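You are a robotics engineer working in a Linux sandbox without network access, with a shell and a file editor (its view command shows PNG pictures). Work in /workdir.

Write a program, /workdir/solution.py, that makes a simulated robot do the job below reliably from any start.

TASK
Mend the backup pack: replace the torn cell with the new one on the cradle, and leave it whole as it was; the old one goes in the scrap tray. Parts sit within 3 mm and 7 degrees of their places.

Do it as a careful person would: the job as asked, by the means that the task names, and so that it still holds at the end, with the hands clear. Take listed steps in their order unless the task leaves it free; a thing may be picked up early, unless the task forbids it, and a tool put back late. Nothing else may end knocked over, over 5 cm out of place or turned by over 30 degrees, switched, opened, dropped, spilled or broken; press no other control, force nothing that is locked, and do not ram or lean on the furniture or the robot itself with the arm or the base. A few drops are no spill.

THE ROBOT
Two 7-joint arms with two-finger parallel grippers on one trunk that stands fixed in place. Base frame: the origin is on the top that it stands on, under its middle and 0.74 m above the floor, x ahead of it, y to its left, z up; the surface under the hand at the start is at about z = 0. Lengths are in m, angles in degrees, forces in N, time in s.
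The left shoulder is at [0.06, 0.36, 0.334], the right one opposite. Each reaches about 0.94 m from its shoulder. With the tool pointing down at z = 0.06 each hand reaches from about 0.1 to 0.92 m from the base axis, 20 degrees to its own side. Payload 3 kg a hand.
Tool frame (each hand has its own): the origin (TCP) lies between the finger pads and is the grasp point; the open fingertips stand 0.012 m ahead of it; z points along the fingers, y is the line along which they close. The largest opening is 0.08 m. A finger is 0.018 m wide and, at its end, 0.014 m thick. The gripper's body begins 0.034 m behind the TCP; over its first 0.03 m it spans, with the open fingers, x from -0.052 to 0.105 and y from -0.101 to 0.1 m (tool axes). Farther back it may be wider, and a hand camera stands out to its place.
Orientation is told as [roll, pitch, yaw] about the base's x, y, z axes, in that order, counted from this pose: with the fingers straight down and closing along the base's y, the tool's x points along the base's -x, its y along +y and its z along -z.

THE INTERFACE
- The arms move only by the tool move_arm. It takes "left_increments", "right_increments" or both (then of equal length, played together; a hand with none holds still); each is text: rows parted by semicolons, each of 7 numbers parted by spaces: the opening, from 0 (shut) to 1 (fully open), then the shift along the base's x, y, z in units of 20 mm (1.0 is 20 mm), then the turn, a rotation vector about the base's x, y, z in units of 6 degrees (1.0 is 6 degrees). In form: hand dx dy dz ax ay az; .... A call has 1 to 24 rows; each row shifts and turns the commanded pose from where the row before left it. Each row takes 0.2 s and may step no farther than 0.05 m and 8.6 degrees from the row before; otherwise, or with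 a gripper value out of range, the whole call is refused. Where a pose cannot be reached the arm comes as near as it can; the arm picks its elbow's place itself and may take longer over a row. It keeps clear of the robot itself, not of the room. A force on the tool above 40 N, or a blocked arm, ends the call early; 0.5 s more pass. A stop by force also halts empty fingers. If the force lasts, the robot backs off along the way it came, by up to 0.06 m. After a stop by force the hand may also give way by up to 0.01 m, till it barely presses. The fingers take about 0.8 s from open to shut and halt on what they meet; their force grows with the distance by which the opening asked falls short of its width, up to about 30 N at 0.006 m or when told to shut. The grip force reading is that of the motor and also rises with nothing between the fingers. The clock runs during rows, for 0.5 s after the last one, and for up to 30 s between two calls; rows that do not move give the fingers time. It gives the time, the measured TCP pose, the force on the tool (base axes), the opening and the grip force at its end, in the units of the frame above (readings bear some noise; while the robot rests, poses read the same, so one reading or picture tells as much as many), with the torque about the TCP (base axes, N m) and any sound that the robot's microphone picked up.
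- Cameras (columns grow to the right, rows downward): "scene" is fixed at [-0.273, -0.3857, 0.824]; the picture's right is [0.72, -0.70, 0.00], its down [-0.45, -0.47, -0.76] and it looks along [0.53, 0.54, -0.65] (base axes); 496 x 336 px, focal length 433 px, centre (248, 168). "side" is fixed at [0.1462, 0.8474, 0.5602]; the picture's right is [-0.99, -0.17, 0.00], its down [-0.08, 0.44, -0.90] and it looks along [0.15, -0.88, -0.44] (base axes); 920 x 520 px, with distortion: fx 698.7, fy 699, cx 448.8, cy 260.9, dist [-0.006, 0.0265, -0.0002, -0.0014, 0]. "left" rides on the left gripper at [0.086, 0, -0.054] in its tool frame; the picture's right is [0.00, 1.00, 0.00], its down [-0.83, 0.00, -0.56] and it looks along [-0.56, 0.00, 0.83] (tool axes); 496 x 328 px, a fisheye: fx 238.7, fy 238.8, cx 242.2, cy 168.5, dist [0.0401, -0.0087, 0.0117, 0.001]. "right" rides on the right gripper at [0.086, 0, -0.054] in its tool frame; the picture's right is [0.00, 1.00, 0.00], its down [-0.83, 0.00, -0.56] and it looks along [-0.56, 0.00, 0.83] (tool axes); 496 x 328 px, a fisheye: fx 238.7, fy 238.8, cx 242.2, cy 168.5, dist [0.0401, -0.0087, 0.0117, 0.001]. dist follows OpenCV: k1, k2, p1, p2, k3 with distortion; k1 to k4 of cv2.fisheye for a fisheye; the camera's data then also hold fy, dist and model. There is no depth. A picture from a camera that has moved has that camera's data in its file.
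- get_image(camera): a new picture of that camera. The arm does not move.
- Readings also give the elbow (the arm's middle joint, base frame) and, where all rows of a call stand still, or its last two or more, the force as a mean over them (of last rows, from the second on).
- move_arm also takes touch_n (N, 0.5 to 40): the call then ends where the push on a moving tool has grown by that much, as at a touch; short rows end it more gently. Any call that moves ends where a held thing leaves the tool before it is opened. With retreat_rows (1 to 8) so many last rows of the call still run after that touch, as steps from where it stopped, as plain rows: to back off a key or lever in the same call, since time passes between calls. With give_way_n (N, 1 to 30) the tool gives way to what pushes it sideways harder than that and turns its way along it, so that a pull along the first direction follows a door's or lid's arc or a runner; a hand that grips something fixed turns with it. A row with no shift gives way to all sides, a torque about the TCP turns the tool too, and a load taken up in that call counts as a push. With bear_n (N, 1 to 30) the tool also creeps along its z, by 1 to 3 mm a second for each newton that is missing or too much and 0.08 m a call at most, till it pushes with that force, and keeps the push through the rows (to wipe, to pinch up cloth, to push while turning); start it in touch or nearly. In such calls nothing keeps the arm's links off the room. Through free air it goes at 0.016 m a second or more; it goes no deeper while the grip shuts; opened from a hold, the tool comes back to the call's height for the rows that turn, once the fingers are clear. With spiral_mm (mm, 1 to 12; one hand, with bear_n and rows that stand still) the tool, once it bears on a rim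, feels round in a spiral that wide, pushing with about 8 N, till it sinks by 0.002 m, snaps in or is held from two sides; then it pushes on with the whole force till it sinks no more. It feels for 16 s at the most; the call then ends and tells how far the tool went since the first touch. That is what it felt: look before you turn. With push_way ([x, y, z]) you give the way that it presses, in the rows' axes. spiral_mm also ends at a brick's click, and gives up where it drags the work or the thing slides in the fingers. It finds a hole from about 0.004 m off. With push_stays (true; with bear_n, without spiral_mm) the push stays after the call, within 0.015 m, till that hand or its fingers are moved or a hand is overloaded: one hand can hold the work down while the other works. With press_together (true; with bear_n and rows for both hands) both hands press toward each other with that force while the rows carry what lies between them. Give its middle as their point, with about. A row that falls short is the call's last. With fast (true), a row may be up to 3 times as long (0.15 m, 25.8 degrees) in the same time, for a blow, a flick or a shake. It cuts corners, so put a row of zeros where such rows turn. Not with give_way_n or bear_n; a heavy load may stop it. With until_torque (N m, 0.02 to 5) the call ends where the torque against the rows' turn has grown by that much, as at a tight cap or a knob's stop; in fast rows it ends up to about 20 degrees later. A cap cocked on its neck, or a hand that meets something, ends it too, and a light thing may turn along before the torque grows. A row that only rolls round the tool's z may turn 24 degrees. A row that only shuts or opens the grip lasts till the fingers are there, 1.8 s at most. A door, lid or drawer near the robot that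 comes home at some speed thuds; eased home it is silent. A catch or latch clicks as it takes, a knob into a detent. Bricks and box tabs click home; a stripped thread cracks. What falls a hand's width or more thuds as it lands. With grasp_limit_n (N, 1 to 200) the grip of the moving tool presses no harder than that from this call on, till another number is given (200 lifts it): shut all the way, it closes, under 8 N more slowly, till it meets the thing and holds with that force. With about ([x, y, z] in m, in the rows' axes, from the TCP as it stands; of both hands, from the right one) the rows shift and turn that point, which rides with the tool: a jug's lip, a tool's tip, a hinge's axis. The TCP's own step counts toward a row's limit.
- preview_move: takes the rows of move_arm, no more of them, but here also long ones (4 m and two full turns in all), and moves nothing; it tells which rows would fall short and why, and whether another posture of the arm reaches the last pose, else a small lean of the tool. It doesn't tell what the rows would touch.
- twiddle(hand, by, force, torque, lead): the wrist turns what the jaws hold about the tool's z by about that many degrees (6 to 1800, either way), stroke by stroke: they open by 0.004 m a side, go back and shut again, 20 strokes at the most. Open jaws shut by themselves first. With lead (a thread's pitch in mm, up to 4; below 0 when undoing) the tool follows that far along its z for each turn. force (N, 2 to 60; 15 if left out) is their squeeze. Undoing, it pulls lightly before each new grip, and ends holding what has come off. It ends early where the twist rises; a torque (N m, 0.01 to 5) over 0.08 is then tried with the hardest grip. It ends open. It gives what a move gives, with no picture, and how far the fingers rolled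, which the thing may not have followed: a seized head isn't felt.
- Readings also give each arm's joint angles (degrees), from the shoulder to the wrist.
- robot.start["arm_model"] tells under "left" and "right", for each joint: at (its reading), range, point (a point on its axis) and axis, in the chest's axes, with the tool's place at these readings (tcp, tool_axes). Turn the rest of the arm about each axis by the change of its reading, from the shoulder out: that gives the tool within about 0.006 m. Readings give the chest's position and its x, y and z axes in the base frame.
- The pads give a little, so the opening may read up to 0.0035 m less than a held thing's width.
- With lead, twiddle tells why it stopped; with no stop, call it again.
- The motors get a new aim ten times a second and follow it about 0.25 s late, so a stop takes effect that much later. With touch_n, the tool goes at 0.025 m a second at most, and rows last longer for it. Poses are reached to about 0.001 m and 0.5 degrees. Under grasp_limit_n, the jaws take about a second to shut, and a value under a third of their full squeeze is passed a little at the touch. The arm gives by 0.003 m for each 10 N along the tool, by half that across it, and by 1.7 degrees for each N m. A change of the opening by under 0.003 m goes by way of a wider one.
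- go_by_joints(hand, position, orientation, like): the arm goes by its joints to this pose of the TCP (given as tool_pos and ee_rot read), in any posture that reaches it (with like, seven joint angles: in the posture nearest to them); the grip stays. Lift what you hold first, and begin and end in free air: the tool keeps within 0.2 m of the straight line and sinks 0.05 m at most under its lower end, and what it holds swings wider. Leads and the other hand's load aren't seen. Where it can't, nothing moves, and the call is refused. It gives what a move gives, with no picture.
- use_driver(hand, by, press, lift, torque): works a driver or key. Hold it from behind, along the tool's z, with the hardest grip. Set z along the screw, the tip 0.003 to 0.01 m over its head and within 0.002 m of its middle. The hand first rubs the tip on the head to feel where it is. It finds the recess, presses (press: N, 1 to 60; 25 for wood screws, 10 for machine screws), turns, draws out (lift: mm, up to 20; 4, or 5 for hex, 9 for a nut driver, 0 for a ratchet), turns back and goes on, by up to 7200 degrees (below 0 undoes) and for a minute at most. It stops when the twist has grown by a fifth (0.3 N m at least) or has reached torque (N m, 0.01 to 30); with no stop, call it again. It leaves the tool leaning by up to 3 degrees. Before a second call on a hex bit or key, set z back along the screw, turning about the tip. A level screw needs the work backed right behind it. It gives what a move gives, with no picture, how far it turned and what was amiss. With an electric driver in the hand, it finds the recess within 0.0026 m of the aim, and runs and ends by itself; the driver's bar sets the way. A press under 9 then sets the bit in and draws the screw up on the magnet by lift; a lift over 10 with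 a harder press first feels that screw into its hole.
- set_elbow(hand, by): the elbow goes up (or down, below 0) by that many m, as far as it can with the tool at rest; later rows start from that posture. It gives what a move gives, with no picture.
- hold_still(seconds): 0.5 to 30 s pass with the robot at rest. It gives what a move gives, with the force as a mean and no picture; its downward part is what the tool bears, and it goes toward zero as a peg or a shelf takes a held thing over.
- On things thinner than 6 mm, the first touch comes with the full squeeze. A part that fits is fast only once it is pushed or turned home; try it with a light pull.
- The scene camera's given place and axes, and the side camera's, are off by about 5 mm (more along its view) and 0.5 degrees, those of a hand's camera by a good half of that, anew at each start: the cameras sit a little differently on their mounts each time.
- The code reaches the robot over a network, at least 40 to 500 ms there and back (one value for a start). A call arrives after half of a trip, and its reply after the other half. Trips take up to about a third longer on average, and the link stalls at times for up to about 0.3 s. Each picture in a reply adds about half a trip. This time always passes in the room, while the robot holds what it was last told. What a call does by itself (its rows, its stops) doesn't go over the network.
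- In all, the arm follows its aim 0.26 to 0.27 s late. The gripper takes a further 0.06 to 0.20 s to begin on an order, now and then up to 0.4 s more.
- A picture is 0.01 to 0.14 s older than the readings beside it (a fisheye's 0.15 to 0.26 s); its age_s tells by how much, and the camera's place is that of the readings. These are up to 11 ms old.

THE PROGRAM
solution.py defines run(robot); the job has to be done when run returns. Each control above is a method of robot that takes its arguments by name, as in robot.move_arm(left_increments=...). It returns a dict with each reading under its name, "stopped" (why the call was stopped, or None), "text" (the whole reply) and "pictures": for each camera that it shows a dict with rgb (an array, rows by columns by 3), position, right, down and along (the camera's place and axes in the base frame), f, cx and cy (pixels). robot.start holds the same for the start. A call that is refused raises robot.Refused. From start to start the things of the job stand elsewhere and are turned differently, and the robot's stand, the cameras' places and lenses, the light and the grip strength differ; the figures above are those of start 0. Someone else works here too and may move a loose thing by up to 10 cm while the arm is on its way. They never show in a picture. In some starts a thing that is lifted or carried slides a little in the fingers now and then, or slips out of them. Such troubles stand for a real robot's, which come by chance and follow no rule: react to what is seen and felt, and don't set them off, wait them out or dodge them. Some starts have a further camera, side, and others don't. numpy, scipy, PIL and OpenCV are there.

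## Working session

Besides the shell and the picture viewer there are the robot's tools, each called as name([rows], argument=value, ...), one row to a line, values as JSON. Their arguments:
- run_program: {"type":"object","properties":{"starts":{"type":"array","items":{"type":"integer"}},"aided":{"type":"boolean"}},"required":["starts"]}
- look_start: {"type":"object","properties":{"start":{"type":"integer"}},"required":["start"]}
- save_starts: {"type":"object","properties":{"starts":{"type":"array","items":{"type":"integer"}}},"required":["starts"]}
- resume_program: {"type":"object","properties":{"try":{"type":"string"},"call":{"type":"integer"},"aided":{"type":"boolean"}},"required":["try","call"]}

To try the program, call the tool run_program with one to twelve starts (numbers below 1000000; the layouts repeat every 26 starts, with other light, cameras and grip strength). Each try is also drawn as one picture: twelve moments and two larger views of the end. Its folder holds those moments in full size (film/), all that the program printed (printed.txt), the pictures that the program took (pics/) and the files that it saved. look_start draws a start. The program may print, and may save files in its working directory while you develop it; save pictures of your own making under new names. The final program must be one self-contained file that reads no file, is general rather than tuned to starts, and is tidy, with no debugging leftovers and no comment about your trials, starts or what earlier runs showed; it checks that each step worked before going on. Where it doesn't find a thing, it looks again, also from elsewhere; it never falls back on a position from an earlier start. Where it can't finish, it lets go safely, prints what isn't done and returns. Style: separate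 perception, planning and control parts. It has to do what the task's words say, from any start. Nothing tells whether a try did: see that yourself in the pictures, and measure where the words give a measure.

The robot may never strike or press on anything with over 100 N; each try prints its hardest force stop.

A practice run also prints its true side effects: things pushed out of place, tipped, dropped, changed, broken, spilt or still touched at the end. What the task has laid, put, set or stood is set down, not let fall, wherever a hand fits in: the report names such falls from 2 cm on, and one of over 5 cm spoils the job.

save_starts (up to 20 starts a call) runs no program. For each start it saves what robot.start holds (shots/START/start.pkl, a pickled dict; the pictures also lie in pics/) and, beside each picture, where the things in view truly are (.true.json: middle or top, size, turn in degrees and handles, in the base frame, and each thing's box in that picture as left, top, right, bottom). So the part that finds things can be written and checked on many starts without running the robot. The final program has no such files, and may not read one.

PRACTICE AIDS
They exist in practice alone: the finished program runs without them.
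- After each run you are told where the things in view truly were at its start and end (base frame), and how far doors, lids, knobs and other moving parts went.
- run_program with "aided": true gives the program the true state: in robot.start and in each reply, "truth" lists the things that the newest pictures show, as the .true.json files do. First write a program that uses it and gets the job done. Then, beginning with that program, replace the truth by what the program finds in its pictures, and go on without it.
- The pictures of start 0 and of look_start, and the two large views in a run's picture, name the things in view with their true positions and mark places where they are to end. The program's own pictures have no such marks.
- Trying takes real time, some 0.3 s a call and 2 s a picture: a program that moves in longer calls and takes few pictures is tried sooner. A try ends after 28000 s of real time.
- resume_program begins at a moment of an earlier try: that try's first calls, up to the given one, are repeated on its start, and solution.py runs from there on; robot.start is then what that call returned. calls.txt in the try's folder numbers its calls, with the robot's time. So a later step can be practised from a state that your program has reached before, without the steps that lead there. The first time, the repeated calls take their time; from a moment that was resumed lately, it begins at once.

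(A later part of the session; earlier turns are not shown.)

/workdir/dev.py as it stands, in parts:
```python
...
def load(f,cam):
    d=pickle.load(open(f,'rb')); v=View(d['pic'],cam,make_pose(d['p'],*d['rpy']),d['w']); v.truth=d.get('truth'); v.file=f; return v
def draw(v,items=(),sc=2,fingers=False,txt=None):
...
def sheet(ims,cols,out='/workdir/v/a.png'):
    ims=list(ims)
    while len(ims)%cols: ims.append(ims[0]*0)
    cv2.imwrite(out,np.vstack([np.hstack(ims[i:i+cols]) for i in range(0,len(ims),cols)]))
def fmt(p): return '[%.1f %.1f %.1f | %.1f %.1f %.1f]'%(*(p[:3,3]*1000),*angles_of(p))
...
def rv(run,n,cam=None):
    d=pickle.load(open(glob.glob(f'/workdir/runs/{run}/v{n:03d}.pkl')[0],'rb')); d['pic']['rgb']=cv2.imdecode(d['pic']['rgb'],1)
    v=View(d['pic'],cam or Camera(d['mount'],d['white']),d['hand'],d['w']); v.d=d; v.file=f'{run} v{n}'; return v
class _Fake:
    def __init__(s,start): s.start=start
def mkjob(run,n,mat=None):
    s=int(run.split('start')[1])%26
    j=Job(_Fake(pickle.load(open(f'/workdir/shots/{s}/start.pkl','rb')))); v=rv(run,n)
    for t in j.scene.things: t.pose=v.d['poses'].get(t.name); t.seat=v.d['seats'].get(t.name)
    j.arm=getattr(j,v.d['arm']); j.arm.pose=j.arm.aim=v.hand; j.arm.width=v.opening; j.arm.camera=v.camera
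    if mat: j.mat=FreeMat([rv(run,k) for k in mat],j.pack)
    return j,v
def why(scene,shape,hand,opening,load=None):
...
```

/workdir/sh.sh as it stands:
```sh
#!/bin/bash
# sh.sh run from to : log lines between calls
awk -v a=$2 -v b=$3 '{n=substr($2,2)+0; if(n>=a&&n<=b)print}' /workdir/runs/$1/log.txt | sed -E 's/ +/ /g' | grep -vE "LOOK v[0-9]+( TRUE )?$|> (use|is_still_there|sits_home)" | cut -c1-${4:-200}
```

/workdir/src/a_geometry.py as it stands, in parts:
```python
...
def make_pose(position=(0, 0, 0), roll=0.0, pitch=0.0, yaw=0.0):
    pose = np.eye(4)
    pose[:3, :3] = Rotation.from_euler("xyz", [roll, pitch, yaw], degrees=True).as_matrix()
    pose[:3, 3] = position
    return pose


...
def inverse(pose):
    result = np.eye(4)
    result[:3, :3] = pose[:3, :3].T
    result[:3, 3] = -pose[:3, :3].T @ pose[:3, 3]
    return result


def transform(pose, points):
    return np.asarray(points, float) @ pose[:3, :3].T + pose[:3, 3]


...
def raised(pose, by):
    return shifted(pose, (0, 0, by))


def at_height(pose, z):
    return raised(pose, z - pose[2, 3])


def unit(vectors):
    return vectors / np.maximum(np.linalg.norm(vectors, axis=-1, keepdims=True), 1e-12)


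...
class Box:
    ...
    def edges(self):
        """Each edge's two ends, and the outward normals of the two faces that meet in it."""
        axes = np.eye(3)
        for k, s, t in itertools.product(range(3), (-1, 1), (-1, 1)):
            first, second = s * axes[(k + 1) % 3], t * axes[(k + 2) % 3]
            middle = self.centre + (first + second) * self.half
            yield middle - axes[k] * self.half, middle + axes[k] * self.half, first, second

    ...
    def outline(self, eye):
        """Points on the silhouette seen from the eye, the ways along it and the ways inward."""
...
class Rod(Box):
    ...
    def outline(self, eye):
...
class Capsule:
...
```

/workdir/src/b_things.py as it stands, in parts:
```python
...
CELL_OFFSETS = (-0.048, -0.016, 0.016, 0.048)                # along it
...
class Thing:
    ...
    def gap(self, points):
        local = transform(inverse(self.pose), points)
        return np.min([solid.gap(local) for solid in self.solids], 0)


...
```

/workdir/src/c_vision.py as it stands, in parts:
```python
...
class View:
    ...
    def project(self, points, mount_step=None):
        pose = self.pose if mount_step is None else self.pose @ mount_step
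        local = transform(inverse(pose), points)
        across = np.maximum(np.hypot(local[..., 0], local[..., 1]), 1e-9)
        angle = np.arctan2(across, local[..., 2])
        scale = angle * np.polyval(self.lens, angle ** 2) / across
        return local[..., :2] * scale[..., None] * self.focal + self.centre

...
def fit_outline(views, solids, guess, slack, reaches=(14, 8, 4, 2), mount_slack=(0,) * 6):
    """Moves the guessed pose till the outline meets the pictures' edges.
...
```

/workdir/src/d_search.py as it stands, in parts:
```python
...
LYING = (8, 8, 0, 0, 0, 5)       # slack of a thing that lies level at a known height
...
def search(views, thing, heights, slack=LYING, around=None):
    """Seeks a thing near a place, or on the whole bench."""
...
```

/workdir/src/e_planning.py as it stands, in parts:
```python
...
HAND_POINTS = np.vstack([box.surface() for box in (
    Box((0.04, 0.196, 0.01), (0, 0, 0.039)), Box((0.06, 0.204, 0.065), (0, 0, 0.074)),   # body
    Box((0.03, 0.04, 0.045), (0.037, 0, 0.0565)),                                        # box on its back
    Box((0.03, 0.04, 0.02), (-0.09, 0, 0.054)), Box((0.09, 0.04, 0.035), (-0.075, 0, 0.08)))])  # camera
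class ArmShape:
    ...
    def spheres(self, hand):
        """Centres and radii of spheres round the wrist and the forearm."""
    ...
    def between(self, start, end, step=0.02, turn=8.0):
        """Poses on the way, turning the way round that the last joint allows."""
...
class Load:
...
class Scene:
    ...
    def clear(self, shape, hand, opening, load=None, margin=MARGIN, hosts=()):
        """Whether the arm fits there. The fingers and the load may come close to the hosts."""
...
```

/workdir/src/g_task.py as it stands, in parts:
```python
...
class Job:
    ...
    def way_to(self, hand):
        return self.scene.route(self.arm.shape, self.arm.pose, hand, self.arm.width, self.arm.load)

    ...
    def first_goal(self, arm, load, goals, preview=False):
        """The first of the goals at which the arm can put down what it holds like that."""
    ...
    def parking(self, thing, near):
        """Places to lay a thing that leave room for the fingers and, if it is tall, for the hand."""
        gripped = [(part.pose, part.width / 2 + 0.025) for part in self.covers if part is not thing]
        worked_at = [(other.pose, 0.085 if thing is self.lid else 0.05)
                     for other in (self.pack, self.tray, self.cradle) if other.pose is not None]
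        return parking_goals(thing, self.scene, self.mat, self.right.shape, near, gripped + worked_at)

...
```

```bash
cd /workdir && cat > t9.py <<'E'
from dev import *
out=pickle.load(open('runs/011_start7/probe.pkl','rb'))
j=Job(_Fake(pickle.load(open('shots/7/start.pkl','rb')))) if 0 else mkjob('011_start7',0)[0]
import collections
res=collections.defaultdict(list); conf=collections.Counter()
for s,r,p,w,hand,t in out:
    ok='fall short' not in t; m=re.search(r'\(row \d+: ([^;]*); short by ([\d.]+) m',t)
    mine=all(j.scene.clear(j.right.shape,raised(hand,u),.032) for u in (0,.05))
    conf[ok,mine,m and m[1]]+=1
    if ok: res[s,w].append('%d/%d%s'%(r,p,'' if mine else '*'))
for k in res: print(k,' '.join(res[k]))
print(conf)
print([t for *_,t in out if 'turned by' in t][0])
ims=[]
for n in range(4):
    v=rv('011_start7',n); im=draw(v)[::-1,::-1].copy()
    for c in j.scene.fixed:
        u=unit(c.span); a=unit(np.cross(u,(0.3,1,.1))); b=np.cross(u,a)
        for t in np.linspace(0,1,4):
            for p in v.project(np.array([c.start+t*c.span+c.radius*(a*np.cos(x)+b*np.sin(x)) for x in np.linspace(0,6.28,60)])): cv2.circle(im,tuple(np.clip(p*2,-999,9999).astype(int)),1,(0,0,255),-1)
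    ims.append(im[::-1,::-1])
sheet(ims,2)
E
sed -i 's/^class _Fake/class Fake_/; s/_Fake(/Fake_(/' dev.py; python t9.py
```

```text
(5, 90) 0/0 0/-12 0/-24 0/-36* 10/0 10/-12 10/-24 -10/0* -10/-12 -10/-24*
(6, 90) 0/0* 0/12* 0/-12* 0/-24* 0/-36* 10/0 10/12 10/-12 10/-24 -10/0* -10/12* -10/-12* -10/-24*
(2, 0) 0/0* 0/12 0/-12* 0/24 0/36 10/12* 10/24 -10/0 -10/12 -10/-12* -10/24
(2, 180) 0/0* 0/12* 0/-12 0/-24 0/-36* 10/0 10/-12 10/-24 -10/0* -10/12* -10/-12* -10/-24
(2, 90) 0/0* 0/12 0/-12* 0/24 0/-24* 0/-36* 10/0 10/12 10/-12* 10/24 10/-24* -10/0* -10/12 -10/-12* -10/-24*
(17, 180) 0/0* 0/12* 0/-12* 0/24* 0/-24* 0/-36* 10/0* 10/12* 10/-12* 10/24* 10/-24 -10/-12* -10/-24*
(17, 90) 0/0* 0/12* 0/-12* 0/24 0/36 10/0* 10/12* 10/-12* 10/24 -10/0* -10/12* -10/24*
(17, 0) 0/12* 0/24* 0/36 10/12* 10/24* -10/0* -10/12* -10/-12* -10/24
(18, 0) 0/0* 0/12* 0/24 0/36 10/12* 10/24* -10/0* -10/12 -10/-12* -10/24
(18, 180) 0/0* 0/12* 0/-12* 0/24* 0/-24 0/36* 0/-36* 10/0* 10/12* 10/-12 10/24* 10/-24 -10/0* -10/12* -10/-12* -10/-24*
(18, 90) 0/0* 0/12* 0/-12* 0/24 0/36 10/0* 10/12 10/-12* 10/24 -10/0* -10/12* -10/-12* -10/24
(19, 0) 0/0* 0/12 0/-12* 0/24 0/-24* 10/0* 10/12 10/-12* 10/24 -10/0* -10/12 -10/-12* -10/-24*
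(19, 180) 0/0* 0/12* 0/-12 0/24* 0/-24 0/-36* 10/0* 10/12* 10/24* -10/0* -10/12* -10/-12 -10/24* -10/-24
(19, 90) 0/0* 0/12* 0/-12* 0/-24* 0/-36* 10/0 10/12 10/-12 10/-24 -10/0* -10/12* -10/-12* -10/24* -10/-24*
(9, 90) 0/0 0/-12 0/-24 0/-36* 10/0 10/-12 10/-24 -10/0 -10/-12 -10/-24*
(11, 0) 0/0 0/12 0/-12* 0/24 0/36 10/0* 10/12 10/-12* 10/24 -10/0 -10/12 -10/-12* -10/24
(11, 180) 0/0 0/12* 0/-12 0/24* 0/-24 0/36* 0/-36* 10/0 10/12* 10/-12 10/24* 10/-24 -10/0* -10/12* -10/-12 -10/24* -10/-24
(11, 90) 0/0 0/12 0/-12* 0/24 0/-24* 0/-36* 10/0 10/12 10/-12 10/24 10/-24* -10/0* -10/12* -10/-12* -10/24* -10/-24*
(21, 0) 0/0* 0/12* 0/-12* 0/24 0/36 10/0* 10/12* 10/-12* 10/24 -10/0* -10/12* -10/-12* -10/24
(21, 180) 0/0 0/12* 0/-12 0/24* 0/-24 0/-36* 10/0* 10/12* 10/-12 10/24* 10/-24 -10/0 -10/12* -10/-12 -10/24* -10/-24
(21, 90) 0/0* 0/12* 0/-12* 0/24* 0/-24* 0/36* 0/-36* 10/0 10/12 10/-12 10/24 10/-24 -10/0* -10/12* -10/-12* -10/24* -10/-24*
Counter({(True, False, None): 167, (False, False, "the arm would meet the robot's body"): 152, (True, True, None): 110, (False, False, 'the arm would meet the other arm'): 20, (False, True, "the arm would meet the robot's body"): 9, (False, False, 'joint 6 at its end (1 is at the shoulder)'): 1})
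right hand would fall short: row 1, 2 (row 1: the arm would meet the robot's body; short by 0.02 m and 2.0 degrees; no clear posture reaches the last pose from here; it does with the tool turned by [7.0, 29.0, -4.0] degrees about the base axes)
```

View /workdir/v/a.png

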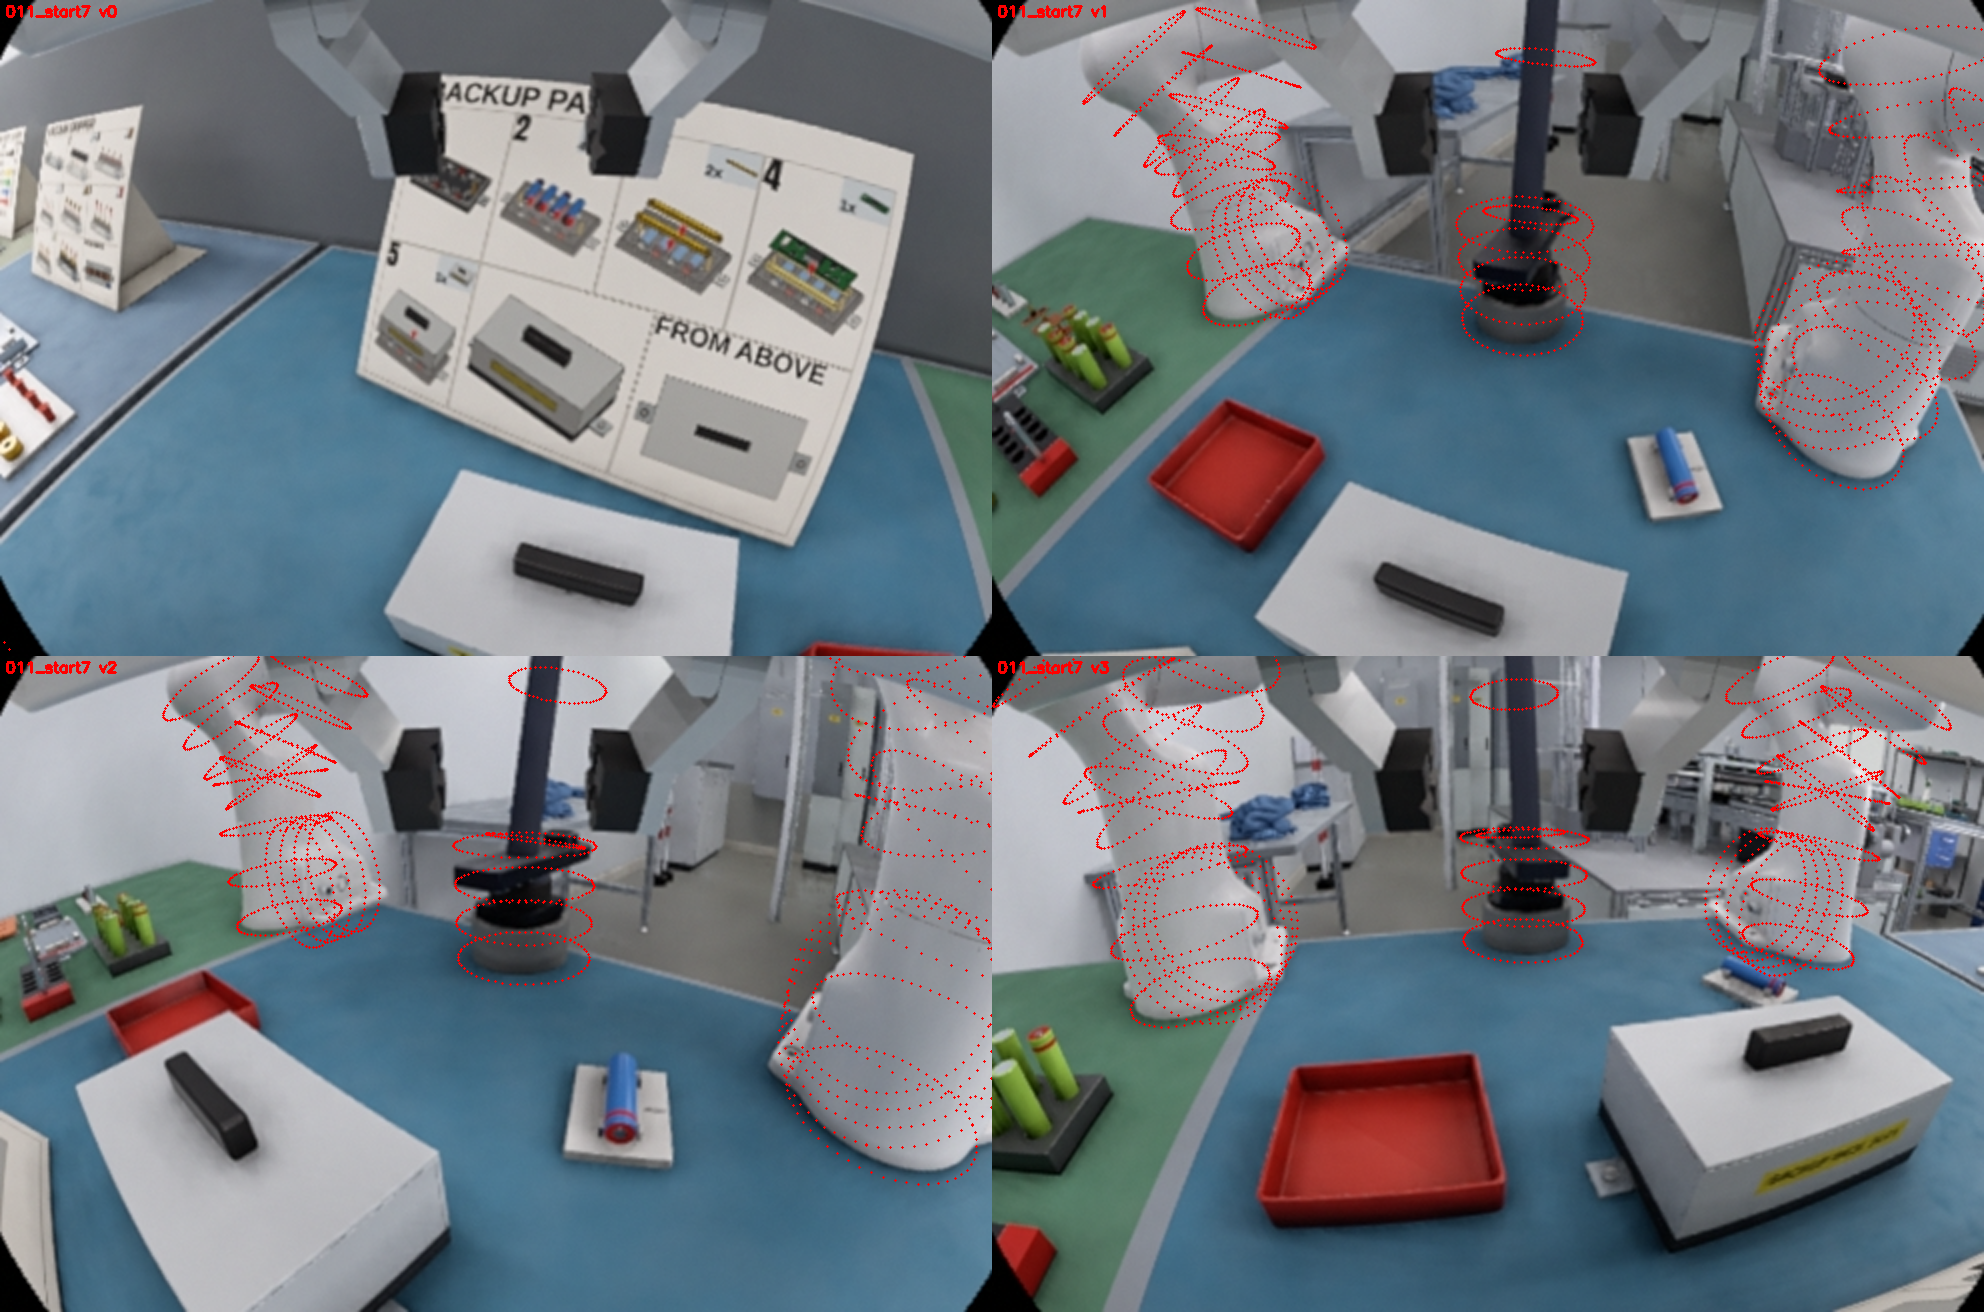

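```bash
cd /workdir && cat > t10.py <<'E'
from dev import *
out=pickle.load(open('runs/011_start7/probe.pkl','rb'))
j=mkjob('011_start7',0)[0]; sh=j.right.shape
P=[];ok=[];short=[]
for s,r,p,w,hand,t in out:
    if 'joint 6' in t: continue
    pts=[];rad=[]
    for u in (0,.05):
        h=raised(hand,u); c,rr=sh.spheres(h); pts+=[c,transform(h,HAND_POINTS)]; rad+=[rr,np.zeros(len(HAND_POINTS))]
    P.append(np.vstack(pts)); ok.append('fall short' not in t)
P=np.array(P); rad=np.concatenate(rad); ok=np.array(ok)
G=lambda c:(c.gap(P.reshape(-1,3)).reshape(P.shape[:2])-rad).min(1)
S=j.left.shape.shoulder; foot=S*(1,1,0); neck=S*(1,1,.6); ac=transform(make_pose(yaw=125),(0,.072,0))
g=dict(col=G(Capsule(foot,neck,0)),base=G(Capsule(foot+(0,0,.06),foot+(-.1,0,.06),0)),sho=np.minimum(G(Capsule(neck,S+ac,0)),G(Capsule(neck,S-ac,0))),mb=G(Capsule((0,0,0),(0,0,.05),0)),mast=G(Capsule((-.04,0,.08),(-.08,0,.6),0)))
rng=np.random.default_rng(0); M=np.array(list(g.values())).T
R=rng.uniform([.05,.06,.04,.02,-.05],[.13,.16,.11,.1,.05],(40000,5))
pred=(M[None]>R[:,None]).all(2); e=(pred!=ok).sum(1)
for i in np.argsort(e)[:6]: print(R[i].round(3),e[i],(pred[i]&~ok).sum())
j,v=mkjob('010_start8',23,(22,23)); c=j.clips[1]; L=j.arm.load=Load(c,inverse(v.hand)@c.pose)
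g=j.parking(c,j.pack.pose); print(fmt(L.hold),[fmt(x) for x in g if j.first_goal(j.arm,L,[x]) is not None][:3])
h=make_pose((.415,-.3,.0633),yaw=.8); print(j.way_to(h))
for p in j.arm.shape.between(v.hand,at_height(h,.36))[::3]: print(fmt(p),why(j.scene,j.arm.shape,raised(p,-.012),.012,L))
E
python t10.py; ./sh.sh 010_start8 117 119 | cut -c1-120
```

```text
[ 0.058  0.101  0.082  0.041 -0.04 ] 32 15
[ 0.062  0.096  0.083  0.03  -0.029] 32 19
[ 0.062  0.103  0.068  0.027 -0.034] 32 21
[ 0.052  0.101  0.049  0.028 -0.025] 32 18
[ 0.062  0.096  0.074  0.025 -0.031] 32 24
[ 0.069  0.103  0.046  0.042 -0.03 ] 32 14
[-0.4 -0.1 -0.4 | -0.1 1.0 0.7] ['[415.0 -300.0 13.3 | 0.0 0.0 0.8]', '[415.0 -300.0 13.3 | 0.0 0.0 -179.2]']
[array([[ 0.82169613, -0.25722259,  0.50857841,  0.3614    ],
       [ 0.21710148,  0.96634763,  0.13798265,  0.1596    ],
       [-0.5269558 , -0.00296668,  0.84988752,  0.3509    ],
       [ 0.        ,  0.        ,  0.        ,  1.        ]]), array([[ 0.99990252, -0.01396218,  0.        ,  0.415     ],
       [ 0.01396218,  0.99990252,  0.        , -0.3       ],
       [ 0.        ,  0.        ,  1.        ,  0.3509    ],
       [ 0.        ,  0.        ,  0.        ,  1.        ]]), array([[ 0.99990252, -0.01396218,  0.        ,  0.415     ],
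       [ 0.01396218,  0.99990252,  0.        , -0.3       ],
       [ 0.        ,  0.        ,  1.        ,  0.0633    ],
       [ 0.        ,  0.        ,  0.        ,  1.        ]])]
[363.6 140.4 351.3 | -0.2 30.5 14.2] []
[370.3 83.0 352.4 | -0.2 26.5 12.5] []
[377.0 25.5 353.6 | -0.1 22.5 10.7] []
[383.7 -31.9 354.7 | -0.1 18.6 9.0] []
[390.4 -89.4 355.8 | -0.1 14.6 7.2] []
[397.1 -146.8 357.0 | -0.1 10.6 5.5] []
[403.8 -204.3 358.1 | -0.0 6.6 3.7] []
[410.5 -261.7 359.2 | -0.0 2.7 2.0] []
 234.4 #117 . r n2 p[361.1, 160.5, 361.3] r[-0.2, 31.8, 14.8] F[0.2, 0.5, -0.3] w11.5 
 234.4 #117 > set_aside(far clip, ([415.0 -300.0 13.3|0.0 0.0 0.8],[265.0 20.0 13.3|0.0 0.0 90.8],[265.0 0.0 13.3|0.0 0.
 234.4 #117 !! Mishap in set_aside: there is no place for the far clip
 236.2 #118 . r n2 p[360.1, 160.2, 371.0] r[-0.2, 31.9, 14.7] F[0.3, 0.2, -0.1] w11.5 
 236.2 #118 > set_aside(far clip, ([415.0 -300.0 13.3|0.0 0.0 0.8],[265.0 20.0 13.3|0.0 0.0 90.8],[265.0 0.0 13.3|0.0 0.
 236.2 #118 !! Mishap in set_aside: there is no place for the far clip
 238.1 #119 . r n2 p[360.7, 160.4, 381.0] r[-0.2, 32.2, 14.7] F[0.5, 0.3, 0.0] w11.5 
 238.1 #119 > set_aside(far clip, ([415.0 -300.0 13.3|0.0 0.0 0.8],[265.0 20.0 13.3|0.0 0.0 90.8],[265.0 0.0 13.3|0.0 0.
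 238.1 #119 !! Mishap in set_aside: there is no place for the far clip
```

```bash
cd /workdir && cat >> dev.py <<'E'
def wire(v,items,sc=4,box=None,col=(0,255,255)):
    im=cv2.resize(np.clip((v.raw[:,:,::-1]/255)**.6*255,0,255).astype(np.uint8),None,fx=sc,fy=sc,interpolation=cv2.INTER_CUBIC); allp=[]
    for solids,pose in items:
        for s in solids:
            eye=transform(inverse(pose),v.eye)
            if isinstance(s,Rod): 
                for p in (v.project(transform(pose,s.outline(eye)[0]))+.5)*sc-.5: cv2.circle(im,tuple(p.round().astype(int)),1,col,-1); allp.append(p[None])
                continue
            for a,b,f,g in s.edges():
                if f@(eye-a)>0 or g@(eye-a)>0:
                    p=(v.project(transform(pose,np.linspace(a,b,12)))+.5)*sc-.5; allp.append(p); cv2.polylines(im,[np.clip(p,-9999,9999).round().astype(np.int32)],False,col,1)
    if box:
        c=np.vstack(allp); c=((c.min(0)+c.max(0))/2); im=cv2.getRectSubPix(im,box,tuple(float(round(x))+.5 for x in c))
    return np.ascontiguousarray(im[::-1,::-1])
E
python - <<'E'
from dev import *
def walls(l,w,t,z0,z1): return [Box((l,t,z1-z0),(0,s*(w-t)/2,(z0+z1)/2)) for s in(-1,1)]+[Box((t,w,z1-z0),(s*(l-t)/2,0,(z0+z1)/2)) for s in(-1,1)]
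S=walls(.182,.106,.003,0,.014)+walls(.175,.099,.003,.014,.019)+[Box((.012,.004,.016),(o,s*.036,.016)) for o in CELL_OFFSETS for s in(-1,1)]+[Box((.009,.009,.04),(x*.07,y,.02)) for x in(-1,1) for y in(-.022,.022)]+[Box((.008,.008,.046),(x*.072,0,.023)) for x in(-1,1)]
ims=[]
for run,n in(('010_start7',35),('010_start6',27)):
    v=rv(run,n); ims.append(wire(v,[(S,v.d['poses']['pack'])],4,(960,560)))
T=[Box((.12,.11,.025),(0,0,.0125))]
ims.append(wire(v,[(T,make_pose((.253,-.2,0),yaw=90))],3,(960,560)))
v=rv('010_start1',48); C=[Box((.08,.06,.008),(0,0,.004))]+[Box((.008,.003,.007),(x*.02,y*.011,.0115)) for x in(-1,1) for y in(-1,1)]
ims.append(wire(v,[(C,make_pose((.288,.208,0),yaw=-16))],6,(960,560)))
sheet(ims,2)
E
```

```text
(no output)
```

View /workdir/v/a.png

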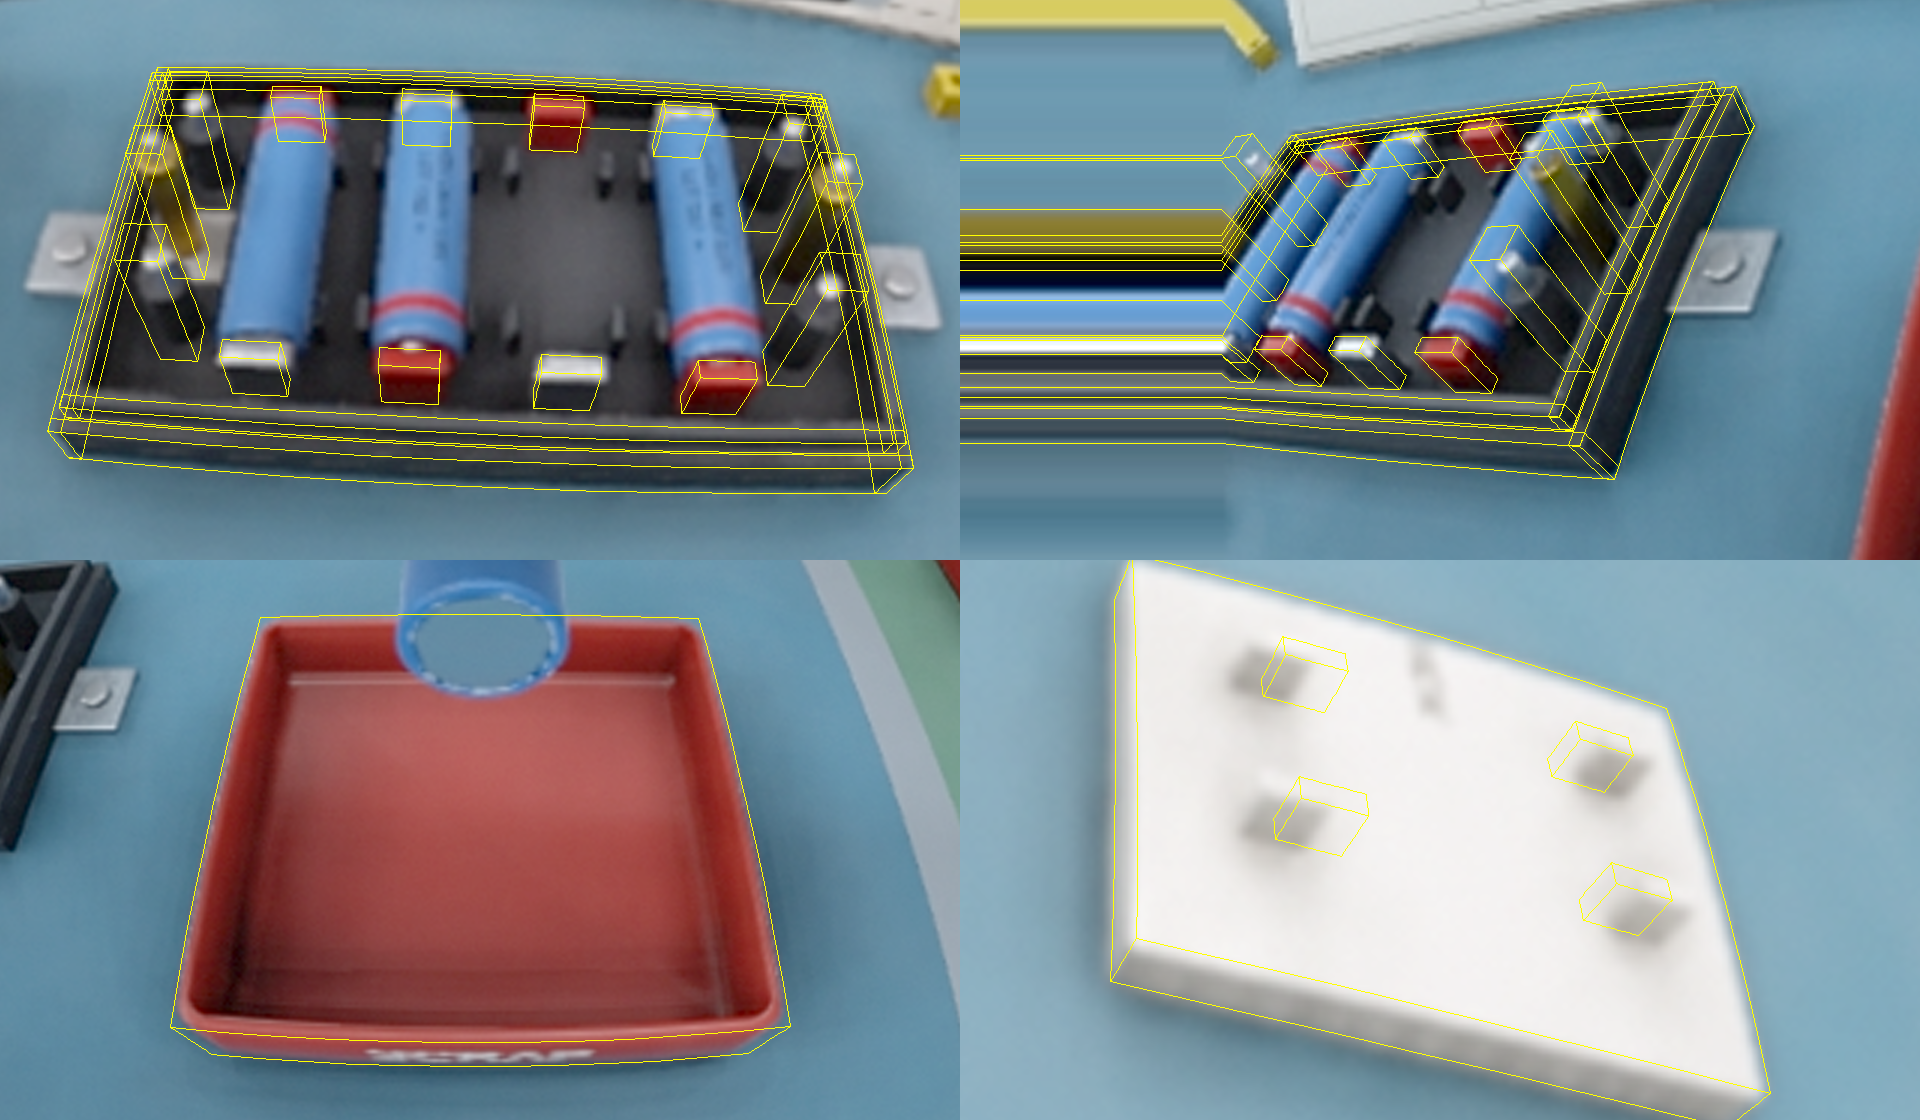

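```bash
cd /workdir && python - <<'E'
from dev import *
vs=[(rv('010_start6',27),(.253,-.2)),(rv('009_start0',26),(.253,-.2)),(rv('010_start7',37),(.303,-.15)),(rv('010_start3',26),(.253,-.25)),(rv('010_start8',22),(.303,-.2)),(rv('010_start3',28),(.253,-.25))]
R=[]
for l,w,h in itertools.product((.114,.116,.118,.12),(.104,.106,.108,.11),(.021,.023,.025)):
    S=[Box((l,w,h),(0,0,h/2),'red')]; f=[fit_outline([v],S,make_pose((*p,0),yaw=90),LYING,(8,4,2)) for v,p in vs]
    R.append((np.mean([x.share for x in f]),l,w,h,[round(x.share,2) for x in f],[round(1000*(x.pose[0,3]-p[0]),1).item() for x,(v,p) in zip(f,vs)]))
for r in sorted(R)[::-1][:4]: print(r)
E
```

```text
(np.float64(0.8161091098373664), 0.12, 0.11, 0.023, [0.74, 0.72, 0.91, 0.77, 0.92, 0.84], [1.0, 1.4, -0.9, 1.1, 1.8, 1.0])
(np.float64(0.8144282676345843), 0.118, 0.108, 0.025, [0.75, 0.7, 0.88, 0.75, 0.95, 0.85], [-0.0, 0.4, -0.5, 0.2, 2.5, -0.2])
(np.float64(0.7602606664187488), 0.12, 0.108, 0.023, [0.72, 0.69, 0.77, 0.69, 0.93, 0.75], [1.9, 2.0, -0.0, 1.8, 2.3, 2.1])
(np.float64(0.7256768690286219), 0.118, 0.106, 0.025, [0.69, 0.67, 0.73, 0.68, 0.86, 0.72], [0.4, 0.5, -1.0, 0.3, 3.2, 0.4])
```

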